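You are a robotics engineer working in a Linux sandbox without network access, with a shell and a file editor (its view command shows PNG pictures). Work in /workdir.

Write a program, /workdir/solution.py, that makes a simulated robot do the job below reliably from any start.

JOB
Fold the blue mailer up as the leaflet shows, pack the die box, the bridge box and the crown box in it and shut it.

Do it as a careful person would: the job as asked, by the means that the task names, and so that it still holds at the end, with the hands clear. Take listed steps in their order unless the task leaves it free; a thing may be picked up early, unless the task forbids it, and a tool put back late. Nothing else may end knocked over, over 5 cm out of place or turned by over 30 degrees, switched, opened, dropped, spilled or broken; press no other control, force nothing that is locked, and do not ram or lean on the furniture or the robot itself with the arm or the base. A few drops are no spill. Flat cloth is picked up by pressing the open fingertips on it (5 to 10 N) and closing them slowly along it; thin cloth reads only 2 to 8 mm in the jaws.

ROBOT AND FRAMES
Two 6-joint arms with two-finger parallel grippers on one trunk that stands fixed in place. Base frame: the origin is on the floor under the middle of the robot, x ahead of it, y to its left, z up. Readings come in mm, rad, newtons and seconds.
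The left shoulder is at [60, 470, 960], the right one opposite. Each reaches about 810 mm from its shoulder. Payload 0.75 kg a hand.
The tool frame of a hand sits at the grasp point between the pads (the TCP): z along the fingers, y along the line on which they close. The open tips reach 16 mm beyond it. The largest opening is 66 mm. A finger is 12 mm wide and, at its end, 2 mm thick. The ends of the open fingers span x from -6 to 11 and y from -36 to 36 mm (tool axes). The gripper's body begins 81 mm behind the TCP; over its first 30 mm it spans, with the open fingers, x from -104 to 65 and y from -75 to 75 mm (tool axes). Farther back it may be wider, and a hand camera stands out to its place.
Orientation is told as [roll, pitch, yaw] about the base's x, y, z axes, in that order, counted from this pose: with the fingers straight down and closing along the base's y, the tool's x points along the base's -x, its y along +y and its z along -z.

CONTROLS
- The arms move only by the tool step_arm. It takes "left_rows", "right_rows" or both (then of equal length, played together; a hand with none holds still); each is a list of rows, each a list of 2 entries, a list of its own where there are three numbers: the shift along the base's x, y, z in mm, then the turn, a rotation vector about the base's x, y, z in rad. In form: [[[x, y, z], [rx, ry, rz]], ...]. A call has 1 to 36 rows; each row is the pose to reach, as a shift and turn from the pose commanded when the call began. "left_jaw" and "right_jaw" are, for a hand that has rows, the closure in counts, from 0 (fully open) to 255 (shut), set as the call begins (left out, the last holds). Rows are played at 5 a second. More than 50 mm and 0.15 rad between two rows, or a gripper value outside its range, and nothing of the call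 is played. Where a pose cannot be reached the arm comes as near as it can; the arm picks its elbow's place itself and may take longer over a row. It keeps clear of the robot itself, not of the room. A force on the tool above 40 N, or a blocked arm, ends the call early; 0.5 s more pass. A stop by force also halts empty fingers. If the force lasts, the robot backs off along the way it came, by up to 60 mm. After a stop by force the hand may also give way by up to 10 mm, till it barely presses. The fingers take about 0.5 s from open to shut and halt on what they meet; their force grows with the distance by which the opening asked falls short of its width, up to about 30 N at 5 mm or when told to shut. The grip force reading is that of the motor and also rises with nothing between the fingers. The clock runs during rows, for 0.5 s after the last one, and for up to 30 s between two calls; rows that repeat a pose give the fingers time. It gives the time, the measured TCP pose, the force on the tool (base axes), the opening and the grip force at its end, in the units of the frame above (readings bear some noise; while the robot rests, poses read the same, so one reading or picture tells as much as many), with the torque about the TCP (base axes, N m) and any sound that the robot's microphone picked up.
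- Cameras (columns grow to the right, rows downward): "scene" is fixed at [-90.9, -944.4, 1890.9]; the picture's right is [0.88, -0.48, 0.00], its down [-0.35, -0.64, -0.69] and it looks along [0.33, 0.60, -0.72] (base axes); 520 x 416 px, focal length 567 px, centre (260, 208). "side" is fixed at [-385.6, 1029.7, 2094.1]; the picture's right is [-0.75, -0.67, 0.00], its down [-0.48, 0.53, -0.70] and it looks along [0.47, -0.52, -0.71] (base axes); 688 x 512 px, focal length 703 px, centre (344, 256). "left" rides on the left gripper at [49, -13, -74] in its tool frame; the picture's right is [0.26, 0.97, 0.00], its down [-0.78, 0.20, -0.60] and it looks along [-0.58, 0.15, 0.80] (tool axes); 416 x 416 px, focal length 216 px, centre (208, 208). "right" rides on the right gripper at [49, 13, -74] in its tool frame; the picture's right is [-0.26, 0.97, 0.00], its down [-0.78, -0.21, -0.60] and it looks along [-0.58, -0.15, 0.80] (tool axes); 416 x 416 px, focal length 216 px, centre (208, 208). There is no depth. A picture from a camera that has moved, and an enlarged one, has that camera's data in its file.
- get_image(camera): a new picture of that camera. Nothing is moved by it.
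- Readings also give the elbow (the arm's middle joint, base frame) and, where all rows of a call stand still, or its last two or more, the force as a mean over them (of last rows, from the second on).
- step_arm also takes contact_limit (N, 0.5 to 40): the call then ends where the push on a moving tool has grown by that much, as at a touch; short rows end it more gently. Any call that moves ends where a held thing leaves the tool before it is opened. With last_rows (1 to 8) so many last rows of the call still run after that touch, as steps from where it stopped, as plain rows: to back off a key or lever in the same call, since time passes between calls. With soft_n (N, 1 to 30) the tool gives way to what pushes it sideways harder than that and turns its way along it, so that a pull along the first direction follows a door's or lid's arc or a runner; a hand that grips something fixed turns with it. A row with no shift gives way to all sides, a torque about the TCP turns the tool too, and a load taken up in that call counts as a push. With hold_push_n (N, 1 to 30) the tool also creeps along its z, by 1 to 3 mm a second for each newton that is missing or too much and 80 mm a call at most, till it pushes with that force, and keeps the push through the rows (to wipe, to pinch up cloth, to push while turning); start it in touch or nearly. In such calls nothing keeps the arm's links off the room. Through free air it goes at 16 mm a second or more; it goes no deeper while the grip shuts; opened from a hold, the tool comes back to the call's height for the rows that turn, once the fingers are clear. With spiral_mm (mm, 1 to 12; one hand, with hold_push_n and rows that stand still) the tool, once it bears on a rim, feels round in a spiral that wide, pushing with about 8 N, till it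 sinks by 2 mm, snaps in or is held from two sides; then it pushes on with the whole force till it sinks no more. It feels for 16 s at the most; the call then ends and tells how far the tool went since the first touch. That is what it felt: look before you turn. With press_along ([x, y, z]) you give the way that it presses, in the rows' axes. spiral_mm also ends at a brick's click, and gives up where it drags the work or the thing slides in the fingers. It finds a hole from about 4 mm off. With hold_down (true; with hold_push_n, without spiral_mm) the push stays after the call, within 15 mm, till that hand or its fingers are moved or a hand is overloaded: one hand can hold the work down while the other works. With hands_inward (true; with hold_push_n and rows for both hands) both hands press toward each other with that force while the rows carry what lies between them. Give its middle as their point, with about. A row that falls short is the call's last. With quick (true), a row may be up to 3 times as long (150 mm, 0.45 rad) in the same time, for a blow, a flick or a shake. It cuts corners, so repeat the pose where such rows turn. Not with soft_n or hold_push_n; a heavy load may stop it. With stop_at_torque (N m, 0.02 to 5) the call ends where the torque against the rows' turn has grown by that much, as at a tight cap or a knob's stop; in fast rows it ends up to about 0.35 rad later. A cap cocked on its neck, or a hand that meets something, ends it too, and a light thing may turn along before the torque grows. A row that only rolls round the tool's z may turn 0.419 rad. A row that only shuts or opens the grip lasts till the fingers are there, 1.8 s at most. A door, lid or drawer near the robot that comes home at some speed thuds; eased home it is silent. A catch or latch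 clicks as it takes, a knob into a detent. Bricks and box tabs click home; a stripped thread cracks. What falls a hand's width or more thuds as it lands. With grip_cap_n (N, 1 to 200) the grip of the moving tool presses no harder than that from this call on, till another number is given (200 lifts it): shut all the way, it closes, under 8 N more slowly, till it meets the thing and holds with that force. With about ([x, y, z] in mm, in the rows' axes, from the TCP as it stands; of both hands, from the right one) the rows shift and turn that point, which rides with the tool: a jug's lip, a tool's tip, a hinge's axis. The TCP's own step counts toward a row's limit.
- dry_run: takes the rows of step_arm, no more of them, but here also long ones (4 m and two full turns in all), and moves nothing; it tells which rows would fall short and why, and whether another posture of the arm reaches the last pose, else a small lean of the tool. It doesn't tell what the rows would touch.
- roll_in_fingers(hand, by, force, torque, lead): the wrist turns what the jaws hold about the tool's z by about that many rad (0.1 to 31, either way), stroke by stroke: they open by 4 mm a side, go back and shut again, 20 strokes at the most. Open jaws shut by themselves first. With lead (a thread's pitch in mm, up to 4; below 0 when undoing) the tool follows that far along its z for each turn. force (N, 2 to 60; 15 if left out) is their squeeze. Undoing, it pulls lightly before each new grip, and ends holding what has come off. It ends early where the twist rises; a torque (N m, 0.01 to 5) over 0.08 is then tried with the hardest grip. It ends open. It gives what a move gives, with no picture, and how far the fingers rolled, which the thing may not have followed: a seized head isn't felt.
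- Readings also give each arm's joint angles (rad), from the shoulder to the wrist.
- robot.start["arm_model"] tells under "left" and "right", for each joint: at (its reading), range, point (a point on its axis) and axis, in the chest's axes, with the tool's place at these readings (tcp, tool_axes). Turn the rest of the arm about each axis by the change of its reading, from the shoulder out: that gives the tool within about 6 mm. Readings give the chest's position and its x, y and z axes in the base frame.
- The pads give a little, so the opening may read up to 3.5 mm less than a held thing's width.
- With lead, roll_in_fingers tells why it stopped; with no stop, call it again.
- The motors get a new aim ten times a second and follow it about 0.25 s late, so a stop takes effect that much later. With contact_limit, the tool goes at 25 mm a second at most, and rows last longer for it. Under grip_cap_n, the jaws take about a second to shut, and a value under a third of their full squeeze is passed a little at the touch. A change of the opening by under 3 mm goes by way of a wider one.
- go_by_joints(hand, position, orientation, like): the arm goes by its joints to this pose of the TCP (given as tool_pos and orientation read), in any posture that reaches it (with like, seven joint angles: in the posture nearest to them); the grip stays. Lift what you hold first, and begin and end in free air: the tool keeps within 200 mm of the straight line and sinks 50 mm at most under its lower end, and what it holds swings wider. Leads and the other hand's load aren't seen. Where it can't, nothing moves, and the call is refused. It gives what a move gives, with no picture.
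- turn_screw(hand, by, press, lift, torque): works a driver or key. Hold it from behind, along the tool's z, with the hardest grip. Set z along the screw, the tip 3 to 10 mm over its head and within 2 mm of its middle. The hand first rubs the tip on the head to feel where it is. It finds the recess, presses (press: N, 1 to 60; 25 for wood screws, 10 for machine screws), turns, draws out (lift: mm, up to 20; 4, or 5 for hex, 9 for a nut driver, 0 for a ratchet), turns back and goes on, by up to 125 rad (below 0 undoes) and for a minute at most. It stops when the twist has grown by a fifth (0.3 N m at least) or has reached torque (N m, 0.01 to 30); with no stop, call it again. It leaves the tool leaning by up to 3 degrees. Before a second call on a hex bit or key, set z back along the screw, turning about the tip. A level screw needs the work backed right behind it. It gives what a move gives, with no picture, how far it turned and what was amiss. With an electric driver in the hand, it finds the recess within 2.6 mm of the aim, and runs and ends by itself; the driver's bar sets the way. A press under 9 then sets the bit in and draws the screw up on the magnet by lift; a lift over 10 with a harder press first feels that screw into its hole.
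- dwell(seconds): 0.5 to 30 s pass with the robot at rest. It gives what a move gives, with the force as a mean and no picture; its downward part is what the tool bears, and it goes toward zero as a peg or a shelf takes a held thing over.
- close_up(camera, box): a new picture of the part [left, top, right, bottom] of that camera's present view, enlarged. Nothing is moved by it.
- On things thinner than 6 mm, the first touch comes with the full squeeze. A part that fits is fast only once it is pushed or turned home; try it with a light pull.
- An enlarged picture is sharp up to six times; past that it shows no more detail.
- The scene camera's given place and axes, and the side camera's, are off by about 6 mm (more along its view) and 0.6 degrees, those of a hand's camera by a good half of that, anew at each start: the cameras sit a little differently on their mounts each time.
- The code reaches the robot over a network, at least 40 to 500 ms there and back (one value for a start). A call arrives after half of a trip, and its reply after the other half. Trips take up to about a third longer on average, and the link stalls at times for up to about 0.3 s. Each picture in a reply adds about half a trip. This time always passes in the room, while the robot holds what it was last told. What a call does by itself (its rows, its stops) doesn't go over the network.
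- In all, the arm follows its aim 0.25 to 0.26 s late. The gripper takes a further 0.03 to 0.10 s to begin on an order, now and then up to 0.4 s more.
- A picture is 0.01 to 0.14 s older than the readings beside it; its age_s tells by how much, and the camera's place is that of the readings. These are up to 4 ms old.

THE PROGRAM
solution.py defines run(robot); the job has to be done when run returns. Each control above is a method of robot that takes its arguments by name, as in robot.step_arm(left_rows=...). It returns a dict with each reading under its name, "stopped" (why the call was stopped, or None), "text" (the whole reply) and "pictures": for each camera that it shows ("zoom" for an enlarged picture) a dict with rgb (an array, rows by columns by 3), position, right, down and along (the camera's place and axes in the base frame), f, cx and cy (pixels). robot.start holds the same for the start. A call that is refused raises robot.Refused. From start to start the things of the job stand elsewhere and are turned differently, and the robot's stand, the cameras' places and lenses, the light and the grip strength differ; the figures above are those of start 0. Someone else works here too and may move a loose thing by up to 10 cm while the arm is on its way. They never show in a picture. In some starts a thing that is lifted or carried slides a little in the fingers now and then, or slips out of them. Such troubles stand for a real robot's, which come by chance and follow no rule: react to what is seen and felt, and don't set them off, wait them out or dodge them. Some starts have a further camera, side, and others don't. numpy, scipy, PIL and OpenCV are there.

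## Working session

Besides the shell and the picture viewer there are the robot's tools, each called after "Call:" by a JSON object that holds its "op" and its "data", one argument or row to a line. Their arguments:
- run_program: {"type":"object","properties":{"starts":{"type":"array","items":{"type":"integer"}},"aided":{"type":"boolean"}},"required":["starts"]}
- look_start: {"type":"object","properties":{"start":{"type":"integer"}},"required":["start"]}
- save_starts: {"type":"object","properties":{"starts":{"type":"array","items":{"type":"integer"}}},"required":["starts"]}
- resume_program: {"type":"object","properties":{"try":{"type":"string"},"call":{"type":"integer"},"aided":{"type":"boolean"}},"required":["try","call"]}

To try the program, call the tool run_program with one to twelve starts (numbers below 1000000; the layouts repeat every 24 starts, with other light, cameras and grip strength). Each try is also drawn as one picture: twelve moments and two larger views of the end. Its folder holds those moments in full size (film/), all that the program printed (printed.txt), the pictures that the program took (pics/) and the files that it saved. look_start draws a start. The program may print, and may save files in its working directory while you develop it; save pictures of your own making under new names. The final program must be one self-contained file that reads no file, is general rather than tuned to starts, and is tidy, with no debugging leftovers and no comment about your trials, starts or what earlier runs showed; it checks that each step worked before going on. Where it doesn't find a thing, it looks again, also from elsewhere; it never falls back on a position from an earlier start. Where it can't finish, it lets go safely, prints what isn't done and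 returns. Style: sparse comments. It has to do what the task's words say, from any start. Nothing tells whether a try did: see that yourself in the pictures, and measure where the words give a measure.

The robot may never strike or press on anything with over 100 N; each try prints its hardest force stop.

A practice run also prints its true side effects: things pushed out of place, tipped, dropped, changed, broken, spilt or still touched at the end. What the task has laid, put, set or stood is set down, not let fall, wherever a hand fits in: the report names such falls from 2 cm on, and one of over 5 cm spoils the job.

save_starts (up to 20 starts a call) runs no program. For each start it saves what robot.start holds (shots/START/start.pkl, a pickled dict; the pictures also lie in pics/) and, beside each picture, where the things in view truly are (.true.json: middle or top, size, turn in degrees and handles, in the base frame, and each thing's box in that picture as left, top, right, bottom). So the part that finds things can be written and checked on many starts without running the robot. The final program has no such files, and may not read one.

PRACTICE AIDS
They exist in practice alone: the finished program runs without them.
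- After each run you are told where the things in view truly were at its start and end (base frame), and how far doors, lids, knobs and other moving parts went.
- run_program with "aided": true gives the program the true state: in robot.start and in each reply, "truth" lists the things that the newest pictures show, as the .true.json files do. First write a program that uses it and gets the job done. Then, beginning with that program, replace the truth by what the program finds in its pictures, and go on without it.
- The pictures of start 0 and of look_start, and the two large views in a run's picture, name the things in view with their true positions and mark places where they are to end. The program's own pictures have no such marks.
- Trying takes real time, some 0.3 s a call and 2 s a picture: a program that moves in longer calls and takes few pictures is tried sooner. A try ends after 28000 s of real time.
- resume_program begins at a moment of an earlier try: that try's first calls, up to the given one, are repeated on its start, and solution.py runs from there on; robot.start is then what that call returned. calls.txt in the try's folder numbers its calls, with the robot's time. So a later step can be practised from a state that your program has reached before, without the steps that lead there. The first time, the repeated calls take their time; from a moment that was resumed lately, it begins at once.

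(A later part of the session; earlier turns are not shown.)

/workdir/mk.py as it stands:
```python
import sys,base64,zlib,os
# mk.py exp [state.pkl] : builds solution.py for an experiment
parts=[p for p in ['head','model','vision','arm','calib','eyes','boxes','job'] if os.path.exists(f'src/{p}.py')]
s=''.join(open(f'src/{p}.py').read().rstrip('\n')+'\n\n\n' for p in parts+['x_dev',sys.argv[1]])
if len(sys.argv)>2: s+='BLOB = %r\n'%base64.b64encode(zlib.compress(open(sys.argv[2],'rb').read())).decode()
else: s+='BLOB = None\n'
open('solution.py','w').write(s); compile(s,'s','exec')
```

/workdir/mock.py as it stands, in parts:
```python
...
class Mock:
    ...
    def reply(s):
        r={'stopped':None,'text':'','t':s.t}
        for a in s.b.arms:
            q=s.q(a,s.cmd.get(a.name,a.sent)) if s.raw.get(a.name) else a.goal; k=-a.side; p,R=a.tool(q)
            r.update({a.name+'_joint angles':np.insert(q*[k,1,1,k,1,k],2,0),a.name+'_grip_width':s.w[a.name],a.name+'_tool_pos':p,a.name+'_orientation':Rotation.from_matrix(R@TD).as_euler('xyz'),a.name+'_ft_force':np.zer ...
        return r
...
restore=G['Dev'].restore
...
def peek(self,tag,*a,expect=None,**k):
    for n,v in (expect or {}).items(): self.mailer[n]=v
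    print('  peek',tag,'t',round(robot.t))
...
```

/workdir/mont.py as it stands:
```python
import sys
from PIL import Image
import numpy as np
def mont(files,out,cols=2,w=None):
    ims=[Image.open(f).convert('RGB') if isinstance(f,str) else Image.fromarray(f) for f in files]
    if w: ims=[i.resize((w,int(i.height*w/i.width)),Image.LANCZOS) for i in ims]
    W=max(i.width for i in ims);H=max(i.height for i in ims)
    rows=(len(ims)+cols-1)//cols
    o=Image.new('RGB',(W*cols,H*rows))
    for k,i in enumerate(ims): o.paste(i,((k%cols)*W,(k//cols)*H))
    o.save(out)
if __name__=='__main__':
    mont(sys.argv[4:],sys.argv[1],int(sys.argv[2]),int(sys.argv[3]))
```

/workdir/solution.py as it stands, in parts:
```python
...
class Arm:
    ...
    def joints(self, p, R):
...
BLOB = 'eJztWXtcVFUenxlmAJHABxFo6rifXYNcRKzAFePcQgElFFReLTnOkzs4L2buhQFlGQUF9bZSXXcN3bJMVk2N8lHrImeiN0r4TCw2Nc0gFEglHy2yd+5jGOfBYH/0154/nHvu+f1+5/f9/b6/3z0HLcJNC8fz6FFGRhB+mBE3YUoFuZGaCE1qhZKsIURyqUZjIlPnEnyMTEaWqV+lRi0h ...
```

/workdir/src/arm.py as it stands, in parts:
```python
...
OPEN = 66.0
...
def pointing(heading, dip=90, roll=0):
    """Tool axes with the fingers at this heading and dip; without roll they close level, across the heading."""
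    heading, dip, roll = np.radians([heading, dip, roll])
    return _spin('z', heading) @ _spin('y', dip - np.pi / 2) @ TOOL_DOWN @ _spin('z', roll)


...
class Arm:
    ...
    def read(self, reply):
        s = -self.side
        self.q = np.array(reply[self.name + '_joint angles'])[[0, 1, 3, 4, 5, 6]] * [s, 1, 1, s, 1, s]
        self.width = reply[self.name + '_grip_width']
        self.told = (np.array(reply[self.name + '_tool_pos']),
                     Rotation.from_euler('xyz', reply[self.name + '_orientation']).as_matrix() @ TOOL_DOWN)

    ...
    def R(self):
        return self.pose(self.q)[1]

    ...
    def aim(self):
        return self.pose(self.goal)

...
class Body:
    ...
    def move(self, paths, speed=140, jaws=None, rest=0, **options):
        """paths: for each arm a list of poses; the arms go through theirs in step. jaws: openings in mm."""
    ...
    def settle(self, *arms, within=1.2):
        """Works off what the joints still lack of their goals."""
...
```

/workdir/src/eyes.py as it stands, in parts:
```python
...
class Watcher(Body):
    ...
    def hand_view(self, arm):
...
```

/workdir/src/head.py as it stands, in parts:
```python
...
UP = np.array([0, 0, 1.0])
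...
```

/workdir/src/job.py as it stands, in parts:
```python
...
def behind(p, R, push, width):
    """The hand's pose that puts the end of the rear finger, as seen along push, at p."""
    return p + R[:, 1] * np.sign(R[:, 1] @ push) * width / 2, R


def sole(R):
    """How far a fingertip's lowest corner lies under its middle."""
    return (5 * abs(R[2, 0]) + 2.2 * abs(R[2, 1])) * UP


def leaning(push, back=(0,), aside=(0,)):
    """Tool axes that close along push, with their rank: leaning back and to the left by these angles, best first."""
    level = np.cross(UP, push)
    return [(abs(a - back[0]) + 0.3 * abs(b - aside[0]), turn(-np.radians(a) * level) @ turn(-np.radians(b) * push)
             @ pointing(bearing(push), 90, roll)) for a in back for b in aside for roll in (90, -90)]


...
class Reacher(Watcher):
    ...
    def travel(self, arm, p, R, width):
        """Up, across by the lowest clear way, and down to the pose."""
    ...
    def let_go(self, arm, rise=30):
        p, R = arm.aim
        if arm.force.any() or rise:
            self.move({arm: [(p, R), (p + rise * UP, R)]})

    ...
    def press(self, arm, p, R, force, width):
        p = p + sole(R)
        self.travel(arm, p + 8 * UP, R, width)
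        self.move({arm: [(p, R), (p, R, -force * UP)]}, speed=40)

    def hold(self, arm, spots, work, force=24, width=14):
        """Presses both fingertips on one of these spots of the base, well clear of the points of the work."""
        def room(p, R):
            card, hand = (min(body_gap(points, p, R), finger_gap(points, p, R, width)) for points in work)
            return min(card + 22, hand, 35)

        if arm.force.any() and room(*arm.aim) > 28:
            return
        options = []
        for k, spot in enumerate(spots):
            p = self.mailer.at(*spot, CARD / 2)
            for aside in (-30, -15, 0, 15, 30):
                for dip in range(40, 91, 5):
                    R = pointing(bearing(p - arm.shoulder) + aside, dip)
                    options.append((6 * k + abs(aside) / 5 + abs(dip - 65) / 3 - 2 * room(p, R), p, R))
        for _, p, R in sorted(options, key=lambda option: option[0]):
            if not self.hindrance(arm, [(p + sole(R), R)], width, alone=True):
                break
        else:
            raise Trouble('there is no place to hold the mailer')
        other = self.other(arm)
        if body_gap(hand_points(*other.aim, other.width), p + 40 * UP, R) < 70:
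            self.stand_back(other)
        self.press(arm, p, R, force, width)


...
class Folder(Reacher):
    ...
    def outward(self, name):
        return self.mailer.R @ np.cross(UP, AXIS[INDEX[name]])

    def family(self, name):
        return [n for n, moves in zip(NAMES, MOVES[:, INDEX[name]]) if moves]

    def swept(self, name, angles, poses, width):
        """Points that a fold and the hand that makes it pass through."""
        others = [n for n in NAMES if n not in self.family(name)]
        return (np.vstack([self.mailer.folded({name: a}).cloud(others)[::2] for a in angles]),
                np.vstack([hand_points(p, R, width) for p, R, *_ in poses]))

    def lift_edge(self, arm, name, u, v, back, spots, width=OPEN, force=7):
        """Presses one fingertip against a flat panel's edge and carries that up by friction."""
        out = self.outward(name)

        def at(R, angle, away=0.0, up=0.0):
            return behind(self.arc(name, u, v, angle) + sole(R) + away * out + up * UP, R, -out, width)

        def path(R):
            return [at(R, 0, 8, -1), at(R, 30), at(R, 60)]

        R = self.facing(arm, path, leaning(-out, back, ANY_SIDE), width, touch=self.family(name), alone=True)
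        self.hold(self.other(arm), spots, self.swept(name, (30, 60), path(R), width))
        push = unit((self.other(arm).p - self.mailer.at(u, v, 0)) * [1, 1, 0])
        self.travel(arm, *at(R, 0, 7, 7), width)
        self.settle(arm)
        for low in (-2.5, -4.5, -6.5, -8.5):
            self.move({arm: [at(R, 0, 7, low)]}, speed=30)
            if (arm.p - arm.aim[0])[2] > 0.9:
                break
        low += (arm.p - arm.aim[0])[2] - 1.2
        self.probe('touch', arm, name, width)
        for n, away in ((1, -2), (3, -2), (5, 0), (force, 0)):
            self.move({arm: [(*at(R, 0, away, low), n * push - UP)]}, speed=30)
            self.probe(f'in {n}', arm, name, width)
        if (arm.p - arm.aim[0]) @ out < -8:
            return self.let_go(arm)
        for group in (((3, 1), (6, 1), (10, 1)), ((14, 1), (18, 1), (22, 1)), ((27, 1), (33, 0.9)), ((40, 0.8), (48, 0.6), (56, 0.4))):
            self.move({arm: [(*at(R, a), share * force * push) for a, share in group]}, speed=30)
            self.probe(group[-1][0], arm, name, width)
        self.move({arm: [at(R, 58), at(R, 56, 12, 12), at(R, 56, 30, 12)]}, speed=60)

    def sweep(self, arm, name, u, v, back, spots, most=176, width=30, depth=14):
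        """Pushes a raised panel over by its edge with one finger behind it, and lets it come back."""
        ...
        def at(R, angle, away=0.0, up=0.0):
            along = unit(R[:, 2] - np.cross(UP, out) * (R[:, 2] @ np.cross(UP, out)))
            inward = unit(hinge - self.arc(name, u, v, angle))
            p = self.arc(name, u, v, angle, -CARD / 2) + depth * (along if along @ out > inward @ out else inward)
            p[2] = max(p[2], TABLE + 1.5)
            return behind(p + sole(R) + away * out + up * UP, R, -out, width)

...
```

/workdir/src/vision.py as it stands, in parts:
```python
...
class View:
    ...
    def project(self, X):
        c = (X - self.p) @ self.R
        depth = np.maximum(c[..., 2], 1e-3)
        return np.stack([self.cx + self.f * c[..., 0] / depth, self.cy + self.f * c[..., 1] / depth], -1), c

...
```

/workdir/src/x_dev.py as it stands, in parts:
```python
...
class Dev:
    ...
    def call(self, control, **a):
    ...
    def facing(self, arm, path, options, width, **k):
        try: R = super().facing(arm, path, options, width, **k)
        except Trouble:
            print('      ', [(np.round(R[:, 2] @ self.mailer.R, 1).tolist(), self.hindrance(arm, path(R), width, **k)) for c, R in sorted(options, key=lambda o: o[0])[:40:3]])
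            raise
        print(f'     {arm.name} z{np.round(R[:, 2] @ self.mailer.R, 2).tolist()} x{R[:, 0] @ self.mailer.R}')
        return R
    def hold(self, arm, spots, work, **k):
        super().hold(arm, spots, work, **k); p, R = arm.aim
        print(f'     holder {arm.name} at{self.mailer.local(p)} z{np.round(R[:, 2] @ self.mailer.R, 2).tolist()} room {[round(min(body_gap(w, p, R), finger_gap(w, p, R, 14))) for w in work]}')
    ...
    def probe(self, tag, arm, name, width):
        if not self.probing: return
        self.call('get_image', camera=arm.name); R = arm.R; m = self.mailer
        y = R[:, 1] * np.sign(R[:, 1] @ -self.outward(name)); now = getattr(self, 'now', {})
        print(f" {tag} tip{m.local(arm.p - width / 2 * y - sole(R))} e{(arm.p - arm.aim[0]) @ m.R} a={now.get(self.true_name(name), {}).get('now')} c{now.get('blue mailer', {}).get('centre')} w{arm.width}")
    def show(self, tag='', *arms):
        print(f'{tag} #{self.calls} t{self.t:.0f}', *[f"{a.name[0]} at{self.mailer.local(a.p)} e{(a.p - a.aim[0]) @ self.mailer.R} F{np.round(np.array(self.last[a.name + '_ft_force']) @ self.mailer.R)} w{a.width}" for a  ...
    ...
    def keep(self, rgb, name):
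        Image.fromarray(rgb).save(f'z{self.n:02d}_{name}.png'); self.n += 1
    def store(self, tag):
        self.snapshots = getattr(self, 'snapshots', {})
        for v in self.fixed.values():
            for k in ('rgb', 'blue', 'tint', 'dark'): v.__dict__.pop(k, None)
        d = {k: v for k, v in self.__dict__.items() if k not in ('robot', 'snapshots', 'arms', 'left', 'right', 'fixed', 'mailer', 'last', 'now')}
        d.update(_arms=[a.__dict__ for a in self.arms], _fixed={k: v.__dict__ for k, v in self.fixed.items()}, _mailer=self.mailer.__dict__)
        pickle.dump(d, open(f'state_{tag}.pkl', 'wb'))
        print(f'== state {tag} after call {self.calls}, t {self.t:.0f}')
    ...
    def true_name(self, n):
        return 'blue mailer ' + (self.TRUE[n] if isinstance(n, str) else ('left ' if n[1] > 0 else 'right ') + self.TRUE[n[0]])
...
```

Call:
{"op": "resume_program", "data": {
  "try": "032_start22",
  "call": 69,
  "aided": true
}}

```text
start 22: the program ran to its end; ended at 244 s after 99 calls; force stops 0; side effects: case mailer is still touched; picture: runs/035_start22/film.png
truly, at the start (base frame, mm): blue mailer middle [374.0, 163.0, 741.0], turned -80.0 degrees; die box middle [587.0, -188.0, 755.0], turned -87.0 degrees; blue mailer inside top [378.0, 164.0, 743.0], turned -80.0 degrees; bridge box middle [502.0, -183.0, 754.0], turned -94.0 degrees; crown box middle [422.0, -178.0, 754.0], turned -100.0 degrees; blue mailer front wall middle [286.0, 148.0, 741.0], turned to 0.0 degrees (shut 90.0, open 0.0); blue mailer right front ear middle [306.0, 40.0, 741.0], turned to -0.0 degrees (shut 90.0, open 0.0); blue mailer right outer wall middle [395.0, 44.0, 741.0], turned to -0.0 degrees (shut 90.0, open 0.0); blue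 mailer right wall top middle [401.0, 9.0, 741.0], turned to 0.0 degrees (shut 90.0, open 0.0); blue mailer back wall middle [461.0, 179.0, 741.0], turned to 0.0 degrees (shut 90.0, open 0.0); blue mailer left front ear middle [268.0, 256.0, 741.0], turned to -0.0 degrees (shut 90.0, open 0.0); blue mailer right back ear middle [479.0, 70.0, 741.0], turned to 0.0 degrees (shut 90.0, open 0.0); blue mailer left outer wall middle [353.0, 282.0, 741.0], turned to -0.0 degrees (shut 90.0, open 0.0); blue mailer right inner wall middle [407.0, -26.0, 741.0], turned to 0.0 degrees (shut 90.0, open 0.0); blue mailer left wall top middle [346.0, 318.0, 741.0], turned to 0.0 degrees (shut 90.0, open 0.0); blue mailer left back ear middle [441.0, 287.0, 741.0], turned to 0.0 degrees (shut 90.0, open 0.0)
truly, at the end (base frame, mm): blue mailer middle [390.0, 191.0, 741.0], turned -71.0 degrees; die box middle [587.0, -188.0, 755.0], turned -87.0 degrees; blue mailer inside top [394.0, 192.0, 743.0], turned -71.0 degrees; bridge box middle [502.0, -183.0, 754.0], turned -94.0 degrees; crown box middle [422.0, -178.0, 754.0], turned -100.0 degrees; blue mailer right inner wall middle [453.0, 9.0, 742.0], turned to 0.8 degrees (shut 90.0, open 0.0); blue mailer back wall middle [475.0, 220.0, 741.0], turned to 0.0 degrees (shut 90.0, open 0.0); blue mailer right wall top middle [441.0, 42.0, 742.0], turned to 0.7 degrees (shut 90.0, open 0.0); blue mailer front wall middle [306.0, 162.0, 742.0], turned to 0.2 degrees (shut 90.0, open 0.0); blue mailer left back ear middle [445.0, 301.0, 767.0], turned to 85.5 degrees (shut 90.0, open 0.0); blue mailer left outer wall middle [351.0, 305.0, 742.0], turned to 0.0 degrees (shut 90.0, open 0.0); blue mailer right outer wall middle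 [430.0, 76.0, 741.0], turned to 0.0 degrees (shut 90.0, open 0.0); blue mailer right back ear middle [509.0, 115.0, 742.0], turned to 0.2 degrees (shut 90.0, open 0.0); blue mailer left front ear middle [272.0, 266.0, 742.0], turned to 0.0 degrees (shut 90.0, open 0.0); blue mailer right front ear middle [343.0, 58.0, 742.0], turned to 0.0 degrees (shut 90.0, open 0.0); blue mailer left wall top middle [340.0, 339.0, 742.0], turned to 0.0 degrees (shut 90.0, open 0.0)
truly, parts that move: blue mailer front wall turns from 90 (shut) to 0 (open) degrees: 0 at the start, 0 to 0.2 on the way, 0.2 at the end; blue mailer right front ear turns from 90 (shut) to 0 (open) degrees: -0 at the start, -0 to -0 on the way, 0 at the end; blue mailer right outer wall turns from 90 (shut) to 0 (open) degrees: -0 at the start, -0 to 9.5 on the way, 0 at the end; blue mailer right wall top turns from 90 (shut) to 0 (open) degrees: 0 at the start, 0 to 8 on the way, 0.7 at the end; blue mailer back wall turns from 90 (shut) to 0 (open) degrees: 0 at the start, 0 to 0 on the way, 0 at the end; blue mailer left front ear turns from 90 (shut) to 0 (open) degrees: -0 at the start, -0 to -0 on the way, 0 at the end; blue mailer right back ear turns from 90 (shut) to 0 (open) degrees: 0 at the start, 0 to 0.2 on the way, 0.2 at the end; blue mailer left outer wall turns from 90 (shut) to 0 (open) degrees: -0 at the start, -0 to 0.1 on the way, 0 at the end
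hold #71 t140 l at[9.6 0.5 3.3] e[-0.4  0.5 -0.3] F[ 3. -2. 16.] w30.0
[-0.63, 0.5, 2.08, -0.62, 0.19, 0.95]
   R [ -0.2 -10.6  -0.2] [-15.5  -4.2   7.6] L [-0.1  0.6 -0.3] [ 3.2 -0.8 14.5] [-0.04, -0.09, 0.03]
   R [-1.8  1.1 -1.1] [-16.  -12.3   6.5] L [-0.5  0.8 -0.4] [ 2.6 -0.2 16.7] [0.04, -0.17, 0.08]
   R [-1.6  0.9 -0.2] [10.3 -4.8 -3.9] L [-1.4  1.6 -1. ] [ 3.   0.6 18.8] [0.11, -0.18, 0.21]
   R [-1.3  1.2 -0.5] [16.7 -5.4 -3.7] L [-0.8  2.2 -1.1] [ 0.7  3.2 19.4] [0.11, -0.23, 0.2]
   R [-2.1  1.6  1.4] [  9.  -10.1  -5.7] L [-1.   2.3 -0.8] [ 0.9  3.5 19.2] [0.08, -0.21, 0.19]
   R [-1.8  2.1  2.8] [11.8 -8.3 -6.3] L [-1.   2.3 -0.8] [ 0.   3.6 20.3] [0.08, -0.19, 0.12]
   R [-1.6  1.8  7.1] [ 8.2 -9.3 -6.2] L [-0.2  2.7 -0.8] [ 0.8  3.7 20.6] [0.08, -0.18, 0.12]
   R [-1.2  4.7 17.2] [14.9 -7.2 -4.1] L [-0.2  2.7 -0.8] [ 1.   3.5 20.3] [0.19, -0.19, 0.14]
b35 a0 x[-1.0, -0.0, -0.0] (-10.6,-0.2)(1.1,-1.1)(0.9,-0.2)(1.2,-0.5|1.7)(1.6,1.4|3.6)(2.1,2.8|4.3)(1.8,7.1|8.5)(4.7,17.2|19.2) LF [-0.2  3.6 20.3]
b35 a20 x[-0.9, 0.2, -0.3] (-6.4,0.1)(2.0,0.0)(1.7,0.3)(2.1,0.3|0.8)(1.6,0.2|1.3)(2.1,1.1|2.2)(2.6,6.2|7.5)(3.5,14.1|15.5) LF [-0.3  4.4 19.5]
b20 a0 x[-1.0, -0.0, -0.0] (-9.8,-0.1)(3.2,-0.7)(2.2,-0.6)(3.3,0.2|1.4)(3.6,2.0|3.1)(2.7,1.5|3.5)(3.6,6.4|8.0)(4.9,14.3|15.9) LF [-2.2  4.8 22.5]
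b20 a20 x[-0.9, 0.1, -0.3] (-7.4,0.5)(3.2,0.4)(3.0,0.4)(3.4,0.1|0.7)(2.9,0.8|1.0)(3.1,0.8|2.2)(3.7,5.7|6.8)(3.8,11.3|12.5) LF [-1.6  5.1 21.9]
b10 a20 x[-0.9, 0.1, -0.3] (-4.8,0.8)(3.5,1.0)(3.3,0.2)(4.7,1.0|1.3)(3.8,0.2|1.3)(3.7,1.5|1.5)(4.5,3.8|5.0)(5.0,10.5|11.5) LF [-1.3  5.7 22.1]
b45 a0 x[-1.0, -0.0, -0.0] (-12.7,-1.0)(4.0,-1.3)(18.5,1.7)(32.0,1.5|25.0)(38.4,5.7|34.0) LF [-1.5  4.2 21.1]
35 35 no
20 35 no
```

```bash
cd /workdir
python - <<'E'
s=open('src/job.py').read()
a=s.index("        self.travel(arm, *at(R, 0, 7, 7), width)"); b=s.index("        self.move({arm: [at(R, 58)")
s=s[:a]+'''        self.travel(arm, *at(R, 0, 6, 7), width)
        self.settle(arm)
        self.move({arm: [(*at(R, 0, 6, -1.5), -2.5 * UP)]}, speed=30)
        self.probe('touch', arm, name, width)
        ramp = ((3, 0.15), (0, 0.3), (-2, 0.45), (-2, 0.45), (-1, 0.65), (0, 0.85), (0, 1))
        self.move({arm: [(*at(R, 0, away, -1.5), share * force * push - 2.5 * UP) for away, share in ramp]}, speed=30)
        self.probe('in', arm, name, width)
        self.move({arm: [(*at(R, 0, 0, -1), force * push - UP)] + [(*at(R, a), force * push) for a in (0, 3, 10)]}, speed=12)
        self.probe(10, arm, name, width)
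        if (arm.p - arm.aim[0]) @ out < -12:
            return self.let_go(arm)
        for group in (((14, 1), (18, 1), (22, 1)), ((27, 1), (33, 0.9)), ((40, 0.8), (48, 0.6), (56, 0.4))):
            self.move({arm: [(*at(R, a), share * force * push) for a, share in group]}, speed=25)
            self.probe(group[-1][0], arm, name, width)
'''+s[b:]
s=s.replace("width=OPEN, force=7)","width=OPEN, force=6)").replace("work, force=24, width=14","work, force=21, width=14")
open('src/job.py','w').write(s)
s=open('mock.py').read()
s=s.replace("a.name+'_ft_force':np.zeros(3),","a.name+'_ft_force':np.zeros(3),a.name+'_ft_torque':np.zeros(3),")
open('mock.py','w').write(s)
E
cat > src/e9.py <<'E'
class X(Dev, Folder): pass
def run(robot):
    b = X.__new__(X).restore(robot, BLOB)
    m = b.mailer; L, R = b.arms
    b.lift_edge(R, 'front', -121.5, -70, (35, 30, 25, 20), [(40, -30), (40, 0), (40, 30)]); b.show('', L); b.peek('lifted', expect={'front': 25}); b.store('lifted')
    if m['front'] > 4:
        b.sweep(R, 'front', -121.5, -65, (35, 30, 25, 20), [(40, 0), (40, 30), (40, 55)]); b.show('', L); b.peek('swept', expect={'front': 90}); b.store('swept')
    ear = 'back_ear', -1
    b.lift_edge(R, ear, 85, -137.3, (45, 40, 35, 30, 25, 20), [(40, 0), (40, 30), (20, 40)]); b.show('', L); b.peek('lifted', expect={ear: 25}); b.store('ear')
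E
python mk.py e9 runs/032_start22/state_dragged.pkl && python mock.py | tail -22
```

```text
     right z[0.47, 0.34, -0.81] x[ 0.2 -0.9 -0.3]
     holder left at[ 40.  -30.    3.6] z[0.02, -0.42, -0.91] room [55, 51]
 #81 t24 l at[ 40.  -30.    3.6] e[0. 0. 0.] F[0. 0. 0.] w14.0
  peek lifted t 24
     right z[0.3, 0.5, -0.81] x[ 0.2 -0.9 -0.5]
     holder left at[40.   0.   3.6] z[0.03, -0.42, -0.91] room [14, 40]
   MOCK call 91 hands 21 apart
 #91 t42 l at[40.   0.   3.6] e[0. 0. 0.] F[0. 0. 0.] w14.0
  peek swept t 42
     right z[0.5, 0.61, -0.61] x[-0.9  0.4 -0.4]
     holder left at[40.  0.  4.] z[0.04, -0.5, -0.87] room [83, 38]
 #103 t66 l at[40.  0.  4.] e[0. 0. 0.] F[0. 0. 0.] w14.0
  peek lifted t 66
```

Call:
{"op": "resume_program", "data": {
  "try": "032_start22",
  "call": 69,
  "aided": true
}}

```text
start 22: the program ran to its end; ended at 188 s after 34 calls; force stops 0; side effects: case mailer is still touched; picture: runs/036_start22/film.png
truly, at the start (base frame, mm): blue mailer middle [374.0, 163.0, 741.0], turned -80.0 degrees; die box middle [587.0, -188.0, 755.0], turned -87.0 degrees; blue mailer inside top [378.0, 164.0, 743.0], turned -80.0 degrees; bridge box middle [502.0, -183.0, 754.0], turned -94.0 degrees; crown box middle [422.0, -178.0, 754.0], turned -100.0 degrees; blue mailer front wall middle [286.0, 148.0, 741.0], turned to 0.0 degrees (shut 90.0, open 0.0); blue mailer right front ear middle [306.0, 40.0, 741.0], turned to -0.0 degrees (shut 90.0, open 0.0); blue mailer right outer wall middle [395.0, 44.0, 741.0], turned to -0.0 degrees (shut 90.0, open 0.0); blue mailer right wall top middle [401.0, 9.0, 741.0], turned to 0.0 degrees (shut 90.0, open 0.0); blue mailer back wall middle [461.0,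 179.0, 741.0], turned to 0.0 degrees (shut 90.0, open 0.0); blue mailer left front ear middle [268.0, 256.0, 741.0], turned to -0.0 degrees (shut 90.0, open 0.0); blue mailer right back ear middle [479.0, 70.0, 741.0], turned to 0.0 degrees (shut 90.0, open 0.0); blue mailer left outer wall middle [353.0, 282.0, 741.0], turned to -0.0 degrees (shut 90.0, open 0.0); blue mailer right inner wall middle [407.0, -26.0, 741.0], turned to 0.0 degrees (shut 90.0, open 0.0); blue mailer left wall top middle [346.0, 318.0, 741.0], turned to 0.0 degrees (shut 90.0, open 0.0); blue mailer left back ear middle [441.0, 287.0, 741.0], turned to 0.0 degrees (shut 90.0, open 0.0)
truly, at the end (base frame, mm): blue mailer middle [391.0, 189.0, 741.0], turned -70.0 degrees; die box middle [587.0, -188.0, 755.0], turned -87.0 degrees; blue mailer inside top [395.0, 191.0, 743.0], turned -70.0 degrees; bridge box middle [502.0, -183.0, 754.0], turned -94.0 degrees; crown box middle [422.0, -178.0, 754.0], turned -100.0 degrees; blue mailer back wall middle [475.0, 220.0, 742.0], turned to 0.0 degrees (shut 90.0, open 0.0); blue mailer right back ear middle [511.0, 116.0, 742.0], turned to 0.0 degrees (shut 90.0, open 0.0); blue mailer left back ear middle [444.0, 301.0, 767.0], turned to 85.6 degrees (shut 90.0, open 0.0); blue mailer right outer wall middle [433.0, 76.0, 742.0], turned to 0.0 degrees (shut 90.0, open 0.0); blue mailer right wall top middle [445.0, 42.0, 742.0], turned to 0.9 degrees (shut 90.0, open 0.0); blue mailer left outer wall middle [350.0, 303.0, 742.0], turned to 0.1 degrees (shut 90.0, open 0.0); blue mailer right lid wing middle [592.0, 155.0, 742.0], turned to 0.2 degrees (shut 90.0, open 0.0); blue mailer front wall middle [308.0, 159.0, 742.0], turned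 to 0.0 degrees (shut 90.0, open 0.0); blue mailer right inner wall middle [457.0, 9.0, 742.0], turned to -0.0 degrees (shut 90.0, open 0.0); blue mailer lid middle [557.0, 250.0, 742.0], turned to 0.1 degrees (shut 90.0, open 0.0); blue mailer left wall top middle [338.0, 337.0, 742.0], turned to -0.0 degrees (shut 90.0, open 0.0)
truly, parts that move: blue mailer front wall turns from 90 (shut) to 0 (open) degrees: 0 at the start, 0 to 0.2 on the way, 0 at the end; blue mailer right front ear turns from 90 (shut) to 0 (open) degrees: -0 at the start, -0 to -0 on the way, 0 at the end; blue mailer right outer wall turns from 90 (shut) to 0 (open) degrees: -0 at the start, -0 to -0 on the way, 0 at the end; blue mailer right wall top turns from 90 (shut) to 0 (open) degrees: 0 at the start, 0 to 1 on the way, 0.9 at the end; blue mailer back wall turns from 90 (shut) to 0 (open) degrees: 0 at the start, 0 to 0.1 on the way, 0 at the end; blue mailer left front ear turns from 90 (shut) to 0 (open) degrees: -0 at the start, -0 to -0 on the way, 0 at the end; blue mailer right back ear turns from 90 (shut) to 0 (open) degrees: 0 at the start, 0 to 0.2 on the way, 0 at the end; blue mailer left outer wall turns from 90 (shut) to 0 (open) degrees: -0 at the start, -0 to 0.1 on the way, 0.1 at the end
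     right z[0.47, 0.34, -0.81] x[ 0.2 -0.9 -0.3]
     holder left at[ 40.  -30.    3.6] z[0.02, -0.42, -0.91] room [55, 51]
 touch tip[-127.   -71.8   -0.6] e[ 0.5 -1.9  0.9] a=0.2 c[392.0, 188.0, 741.0] w66.0
 in tip[-123.   -67.4    0. ] e[-1.6  3.2  1.8] a=0.1 c[392.0, 188.0, 741.0] w66.0
 10 tip[-97.3 -86.5  15.2] e[ 22.8 -16.8   4.7] a=0.0 c[392.0, 189.0, 741.0] w65.9
 #82 t156 l at[ 39.2 -29.    2.8] e[-0.8  1.  -0.8] F[ 1. -2. 21.] w13.3
   lifted [392.0, 189.0, 741.0] -70.0 0 lbe=86 rwt=1
== state lifted after call 86, t 156
     right z[0.5, 0.61, -0.61] x[-0.9  0.4 -0.4]
     holder left at[40.   0.   3.6] z[0.38, -0.18, -0.91] room [79, 43]
 touch tip[  85.7 -143.7   -1.2] e[ 0.4 -0.2  0.1] a=0.2 c[392.0, 188.0, 741.0] w65.9
 in tip[  84.9 -138.6   -1.8] e[-0.2 -1.2 -0.4] a=0.1 c[392.0, 189.0, 741.0] w66.4
 10 tip[  64.  -106.7    8.1] e[-21.2  29.2  -0.6] a=0.0 c[391.0, 189.0, 741.0] w66.3
 #99 t185 l at[39.8  3.1  3.3] e[-0.2  3.1 -0.4] F[ 1.  2. 24.] w13.8
   lifted [391.0, 189.0, 741.0] -70.0 0 lbe=86
== state ear after call 103, t 185
```

```bash
cd /workdir && ls runs/035_start22/*.png && python mont.py pics/m1.png 3 400 runs/035_start22/z*b*a*.png
```

```text
runs/035_start22/film.png
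runs/035_start22/z04_b35a0.png
runs/035_start22/z05_b35a20.png
runs/035_start22/z06_b20a0.png
runs/035_start22/z07_b20a20.png
runs/035_start22/z08_b10a20.png
runs/035_start22/z09_b45a0.png
```

View /workdir/pics/m1.png

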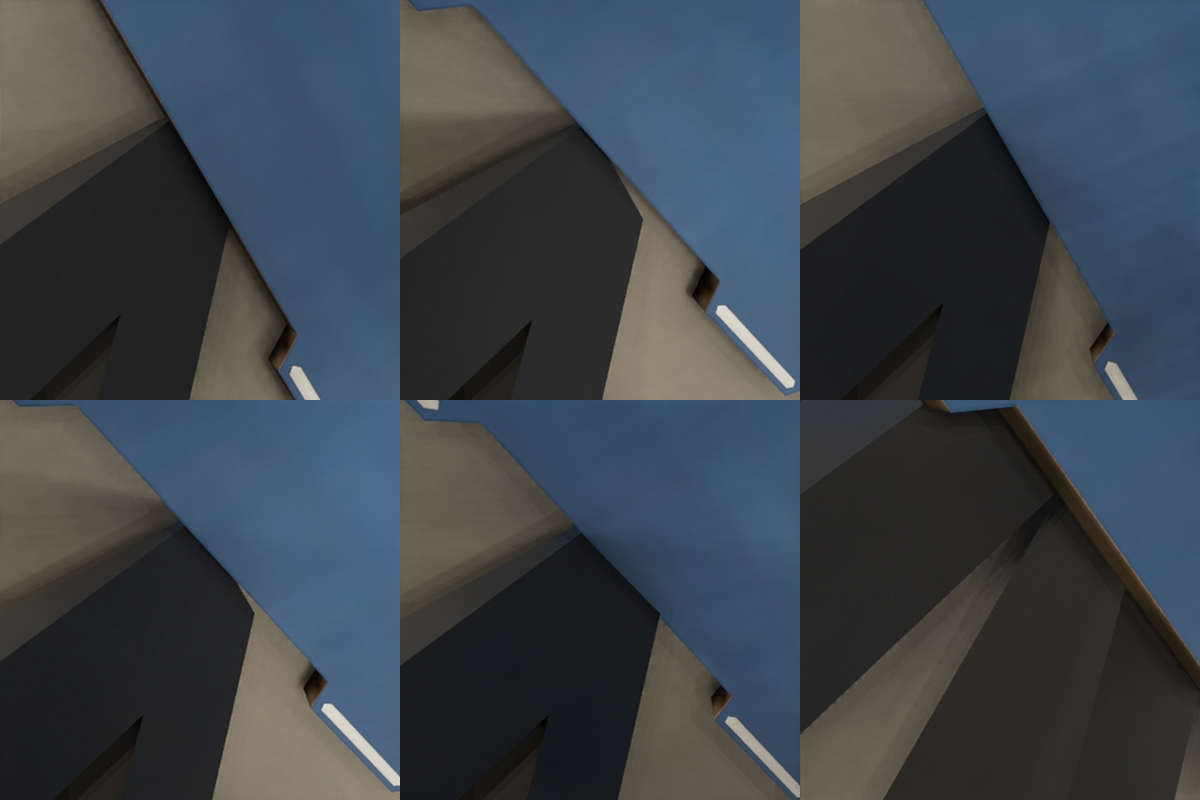

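```bash
cd /workdir && cat > src/e10.py <<'E'
class X(Dev, Folder):
    def test(self, arm, name, u, v, back, aside, force=6, down=2.5):
        m = self.mailer; out = self.outward(name); width = OPEN; side = np.cross(UP, -out)
        def at(R, away=0.0, up=0.0): return behind(m.at(u, v, 0) + sole(R) + away * out + up * UP, R, -out, width)
        try: R = Folder.facing(self, arm, lambda R: [at(R, 8), at(R, 0, 20)], leaning(-out, (back,), (aside,)), width, touch=self.family(name))
        except Trouble: return print(back, aside, 'no')
        push = -out
        def st(img=True):
            if img: self.call('get_image', camera=arm.name)
            Rr = arm.R; y = Rr[:, 1] * np.sign(Rr[:, 1] @ push); t = arm.p - width / 2 * y - sole(Rr) - m.at(u, v, -1.5); now = getattr(self, 'now', {})
            a = now.get(self.true_name(name), {}).get('now', 0)
            return f"({t @ push:.1f},{t @ side:.0f},{t[2]:.1f}" + (f"|{a:.1f})" if img else ')')
        self.travel(arm, *at(R, 6, 7), width)
        log = f'b{back} a{aside} x{np.round(R[:, 0] @ m.R, 1).tolist()} '
        self.move({arm: [(*at(R, 6, -1.5), -down * UP)]}, speed=30); log += st(False)
        self.move({arm: [(*at(R, 1, -1.5), 1 * push - down * UP), (*at(R, -1, -1.5), 2.5 * push - down * UP)]}, speed=30); log += st(False)
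        self.move({arm: [(*at(R, -1.5, -1.5), n * push - down * UP) for n in np.linspace(3.5, force, 3)]}, speed=30); log += st()
        if hasattr(self.robot, 'close_up'):
            v_ = self.hand_view(arm); px = v_.project(m.at(u, v, 0))[0]; px = np.clip(px, 36, 380)
            self.keep(self.call('close_up', camera=arm.name, box=[int(px[0] - 35), int(px[1] - 35), int(px[0] + 35), int(px[1] + 35)])['pictures']['zoom']['rgb'], f'b{back}a{aside}')
        for up, dn in ((-1.5, 0), (-0.7, 0), (0, 0), (1, 0), (2.5, 0), (5, 0)):
            self.move({arm: [(*at(R, -1.5, up), force * push - dn * UP)]}, speed=12); log += st()
            if (arm.p - arm.aim[0]) @ push > 10: break
        print(log)
        self.move({arm: [at(R, 8, 20)]})
def run(robot):
    b = X.__new__(X).restore(robot, BLOB)
    m = b.mailer; L, R = b.arms
    b.press(L, m.at(30, -20, 1.5), pointing(-55, 75), 20, 30); b.show("hold", L)
    for name, u, v, back, aside in [('front', -121.5, -70, *k) for k in ((28, 20), (20, 10), (10, 10), (10, 30))] + [(('back_ear', -1), 85, -137.3, *k) for k in ((38, 30), (25, 38), (15, 45), (45, 20))]:
        try: b.test(R, name, u, v, back, aside)
        except Trouble:
            b.show('stopped'); b.let_go(R); b.let_go(L); b.press(L, m.at(30, -20, 1.5), pointing(-55, 75), 19, 30)
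E
python mk.py e10 runs/032_start22/state_dragged.pkl && python mock.py | cut -c1-60
```

```text
hold #71 t7 l at[ 30.  -20.    2.8] e[0. 0. 0.] F[0. 0. 0.] 
28 20 no
20 10 no
10 10 no
10 30 no
38 30 no
25 38 no
15 45 no
45 20 no
```

Call:
{"op": "resume_program", "data": {
  "try": "032_start22",
  "call": 69,
  "aided": true
}}

```text
start 22: the program ran to its end; ended at 140 s after 2 calls; force stops 0; side effects: case mailer is still touched; picture: runs/037_start22/film.png
truly, at the start (base frame, mm): blue mailer middle [374.0, 163.0, 741.0], turned -80.0 degrees; die box middle [587.0, -188.0, 755.0], turned -87.0 degrees; blue mailer inside top [378.0, 164.0, 743.0], turned -80.0 degrees; bridge box middle [502.0, -183.0, 754.0], turned -94.0 degrees; crown box middle [422.0, -178.0, 754.0], turned -100.0 degrees; blue mailer front wall middle [286.0, 148.0, 741.0], turned to 0.0 degrees (shut 90.0, open 0.0); blue mailer right front ear middle [306.0, 40.0, 741.0], turned to -0.0 degrees (shut 90.0, open 0.0); blue mailer right outer wall middle [395.0, 44.0, 741.0], turned to -0.0 degrees (shut 90.0, open 0.0); blue mailer right wall top middle [401.0, 9.0, 741.0], turned to 0.0 degrees (shut 90.0, open 0.0); blue mailer back wall middle [461.0, 179.0, 741.0], turned to 0.0 degrees (shut 90.0, open 0.0); blue mailer left front ear middle [268.0, 256.0, 741.0], turned to -0.0 degrees (shut 90.0, open 0.0); blue mailer right back ear middle [479.0, 70.0, 741.0], turned to 0.0 degrees (shut 90.0, open 0.0); blue mailer left outer wall middle [353.0, 282.0, 741.0], turned to -0.0 degrees (shut 90.0, open 0.0); blue mailer right inner wall middle [407.0, -26.0, 741.0], turned to 0.0 degrees (shut 90.0, open 0.0); blue mailer left wall top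 middle [346.0, 318.0, 741.0], turned to 0.0 degrees (shut 90.0, open 0.0); blue mailer left back ear middle [441.0, 287.0, 741.0], turned to 0.0 degrees (shut 90.0, open 0.0)
truly, at the end (base frame, mm): blue mailer middle [392.0, 188.0, 741.0], turned -71.0 degrees; die box middle [587.0, -188.0, 755.0], turned -87.0 degrees; blue mailer inside top [395.0, 190.0, 743.0], turned -71.0 degrees; bridge box middle [502.0, -183.0, 754.0], turned -94.0 degrees; crown box middle [422.0, -178.0, 754.0], turned -100.0 degrees; blue mailer back wall middle [476.0, 218.0, 741.0], turned to 0.0 degrees (shut 90.0, open 0.0); blue mailer right outer wall middle [432.0, 74.0, 742.0], turned to 0.0 degrees (shut 90.0, open 0.0); blue mailer right back ear middle [511.0, 114.0, 742.0], turned to 0.2 degrees (shut 90.0, open 0.0); blue mailer left back ear middle [445.0, 299.0, 767.0], turned to 85.7 degrees (shut 90.0, open 0.0); blue mailer front wall middle [308.0, 159.0, 742.0], turned to 0.2 degrees (shut 90.0, open 0.0); blue mailer left outer wall middle [351.0, 302.0, 742.0], turned to 0.0 degrees (shut 90.0, open 0.0); blue mailer right wall top middle [444.0, 40.0, 742.0], turned to 1.0 degrees (shut 90.0, open 0.0); blue mailer lid middle [558.0, 247.0, 742.0], turned to 0.2 degrees (shut 90.0, open 0.0); blue mailer right front ear middle [345.0, 55.0, 742.0], turned to 0.0 degrees (shut 90.0, open 0.0); blue mailer right lid wing middle [592.0, 152.0, 742.0], turned to 0.2 degrees (shut 90.0, open 0.0); blue mailer left front ear middle [272.0, 263.0, 742.0], turned to 0.0 degrees (shut 90.0, open 0.0)
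truly, parts that move: blue mailer front wall turns from 90 (shut) to 0 (open) degrees: 0 at the start, 0 to 0.2 on the way, 0.2 at the end; blue mailer right front ear turns from 90 (shut) to 0 (open) degrees: -0 at the start, -0 to -0 on the way, 0 at the end; blue mailer right outer wall turns from 90 (shut) to 0 (open) degrees: -0 at the start, -0 to -0 on the way, 0 at the end; blue mailer right wall top turns from 90 (shut) to 0 (open) degrees: 0 at the start, 0 to 1 on the way, 1 at the end; blue mailer back wall turns from 90 (shut) to 0 (open) degrees: 0 at the start, 0 to 0 on the way, 0 at the end; blue mailer left front ear turns from 90 (shut) to 0 (open) degrees: -0 at the start, -0 to -0 on the way, 0 at the end; blue mailer right back ear turns from 90 (shut) to 0 (open) degrees: 0 at the start, 0 to 0.2 on the way, 0.2 at the end; blue mailer left outer wall turns from 90 (shut) to 0 (open) degrees: -0 at the start, -0 to -0 on the way, 0 at the end
hold #71 t140 l at[ 29.2 -18.5   1.8] e[-0.8  1.5 -1. ] F[ 2. -4. 19.] w30.0
28 20 no
20 10 no
10 10 no
10 30 no
38 30 no
25 38 no
15 45 no
45 20 no
```

```bash
cd /workdir && sed -i 's/m.at(30, -20, 1.5), pointing(-55, 75), \(..\), 30)/m.at(40, -10, 1.5), pointing(-68, 62), \1, 14)/g' src/e10.py && python mk.py e10 runs/032_start22/state_dragged.pkl && python mock.py | cut -c1-60
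```

```text
   MOCK call 72 left body near ('back_ear', 1)
hold #72 t7 l at[ 40.  -10.    3.8] e[0. 0. 0.] F[0. 0. 0.] 
28 20 no
20 10 no
10 10 no
10 30 no
   MOCK call 73 left body near ('back_ear', 1)
   MOCK call 74 left body near ('back_ear', 1)
   MOCK call 75 left body near ('back_ear', 1)
   MOCK call 76 left body near ('back_ear', 1)
   MOCK call 77 left body near ('back_ear', 1)
   MOCK call 79 left body near ('back_ear', 1)
   MOCK call 81 left body near ('back_ear', 1)
   MOCK call 83 left body near ('back_ear', 1)
   MOCK call 85 left body near ('back_ear', 1)
   MOCK call 87 left body near ('back_ear', 1)
   MOCK call 89 left body near ('back_ear', 1)
b38 a30 x[-0.9, 0.3, -0.4] (-6.0,-0,-0.0)(1.0,-0,0.0)(1.5,-0
   MOCK call 91 left body near ('back_ear', 1)
   MOCK call 91 hands 19 apart
   MOCK call 92 left body near ('back_ear', 1)
   MOCK call 93 left body near ('back_ear', 1)
   MOCK call 94 left body near ('back_ear', 1)
   MOCK call 95 left body near ('back_ear', 1)
   MOCK call 97 left body near ('back_ear', 1)
   MOCK call 99 left body near ('back_ear', 1)
   MOCK call 101 left body near ('back_ear', 1)
   MOCK call 103 left body near ('back_ear', 1)
   MOCK call 105 left body near ('back_ear', 1)
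   MOCK call 107 left body near ('back_ear', 1)
b25 a38 x[-0.8, 0.3, -0.6] (-6.0,-0,-0.0)(1.0,-0,0.0)(1.5,-0
   MOCK call 109 left body near ('back_ear', 1)
   MOCK call 109 hands 12 apart
15 45 no
45 20 no
```

```bash
cd /workdir && sed -i 's/m.at(40, -10, 1.5), pointing(-68, 62), \(..\), 14)/m.at(40, -25, 1.5), pointing(-68, 66), \1, 14)/g' src/e10.py && sed -i "s/except Trouble: return print(back, aside, 'no')/except Trouble: return print(back, aside, [self.hindrance(arm, [at(R, 8), at(R, 0, 20)], width, touch=self.family(name)) for _, R in leaning(-out, (back,), (aside,))])/; s/touch=self.family(name))\$/touch=self.family(name), alone=True)/" src/e10.py && python mk.py e10 runs/032_start22/state_dragged.pkl && python mock.py | cut -c1-60
```

```text
hold #72 t7 l at[ 40.  -25.    3.5] e[0. 0. 0.] F[0. 0. 0.] 
28 20 ['the joints', 'the joints']
20 10 ['the joints', 'the joints']
10 10 ['the joints', 'the joints']
10 30 ['the joints', 'the joints']
   MOCK call 74 hands 19 apart
b38 a30 x[-0.9, 0.3, -0.4] (-6.0,-0,-0.0)(1.0,-0,0.0)(1.5,-0
   MOCK call 91 hands 6 apart
   MOCK call 92 hands 19 apart
   MOCK call 93 hands 14 apart
   MOCK call 94 hands 7 apart
   MOCK call 95 hands 6 apart
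   MOCK call 97 hands 6 apart
   MOCK call 99 hands 6 apart
   MOCK call 101 hands 6 apart
   MOCK call 103 hands 6 apart
   MOCK call 105 hands 7 apart
   MOCK call 107 hands 8 apart
b25 a38 x[-0.8, 0.3, -0.6] (-6.0,-0,-0.0)(1.0,-0,0.0)(1.5,-0
   MOCK call 109 hands 9 apart
15 45 ['the joints', 'the joints']
45 20 ['the joints', 'the joints']
```

```bash
cd /workdir && cat > dbg.py <<'E'
import sys,pickle,numpy as np
G={'__name__':'sol'}; exec(open('solution.py').read(),G); globals().update({k:v for k,v in G.items() if not k.startswith('__')})
class Rb: start={}
b=X.__new__(X).restore(Rb(),BLOB); m=b.mailer; L,Rr=b.arms
E
python - <<'E'
exec(open('/workdir/dbg.py').read())
out=b.outward('front'); print(out)
for _,R in leaning(-out,(28,30),(20,)):
    p,R=behind(m.at(-121.5,-70,0)+sole(R),R,-out,66); print(p,R[:,2],Rr.joints(p,R).round(2).tolist())
E
```

```text
[-0.9 -0.3  0. ]
[330.   89.2 759.5] [ 0.5 -0.2 -0.8] [1.32, 1.41, 0.19, -0.58, 1.58, 2.64]
[330.   89.2 759.5] [ 0.5 -0.2 -0.8] [1.32, 1.41, 0.19, -0.58, 1.58, -0.5]
[329.5  89.  760.6] [ 0.6 -0.2 -0.8] [1.33, 1.41, 0.19, -0.61, 1.56, 2.66]
[329.5  89.  760.6] [ 0.6 -0.2 -0.8] [1.33, 1.42, 0.19, -0.61, 1.56, -0.47]
```

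```bash
cd /workdir && python - <<'E'
s=open('src/e10.py').read()
s=s.replace("((28, 20), (20, 10), (10, 10), (10, 30))","((28, -20), (20, -10), (10, -10), (10, -30))").replace("((38, 30), (25, 38), (15, 45), (45, 20))","((38, 30), (25, 38), (20, 42))")
s=s.replace("        push = -out\n","        push = -out\n        self.hold(self.left, [(40, -30), (40, 0), (20, 20)], self.swept(name, (20,), [at(R, 8), at(R, 0, 20)], width))\n")
s=s.replace('''    b.press(L, m.at(40, -25, 1.5), pointing(-68, 66), 20, 14); b.show("hold", L)\n''','').replace("; b.press(L, m.at(40, -25, 1.5), pointing(-68, 66), 19, 14)","")
open('src/e10.py','w').write(s)
E
python mk.py e10 runs/032_start22/state_dragged.pkl && python mock.py | cut -c1-70
```

```text
     holder left at[ 40.  -30.    3.6] z[0.13, -0.4, -0.91] room [72, 
b28 a-20 x[0.2, -0.9, -0.3] (-6.0,-0,0.0)(1.0,-0,-0.0)(1.5,-0,-0.0|0.0
     holder left at[ 40.  -30.    3.6] z[0.02, -0.42, -0.91] room [83,
b20 a-10 x[0.1, -1.0, -0.2] (-6.0,-0,0.0)(1.0,-0,-0.0)(1.5,-0,-0.0|0.0
     holder left at[ 40.  -30.    3.6] z[0.02, -0.42, -0.91] room [83,
b10 a-10 x[0.0, -1.0, -0.2] (-6.0,-0,0.0)(1.0,-0,-0.0)(1.5,-0,-0.0|0.0
     holder left at[ 40.  -30.    3.6] z[0.02, -0.42, -0.91] room [83,
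b10 a-30 x[0.1, -0.9, -0.5] (-6.0,-0,0.0)(1.0,-0,-0.0)(1.5,-0,-0.0|0.0
     holder left at[ 40.  -30.    3.6] z[0.37, -0.2, -0.91] room [52, 
b38 a30 x[0.9, -0.3, 0.4] (-6.0,-0,-0.0)(1.0,-0,0.0)(1.5,-0,0.0|0.0)(1
   MOCK call 171 hands 10 apart
     holder left at[ 40. -30.   5.] z[0.21, -0.67, -0.71] room [57, 45
b25 a38 x[0.8, -0.3, 0.6] (-6.0,-0,-0.0)(1.0,-0,0.0)(1.5,-0,0.0|0.0)(1
     holder left at[ 40. -30.   5.] z[0.21, -0.67, -0.71] room [57, 39
b20 a42 x[0.7, -0.2, 0.6] (-6.0,-0,-0.0)(1.0,-0,0.0)(1.5,-0,0.0|0.0)(1
   MOCK call 210 hands 16 apart
```

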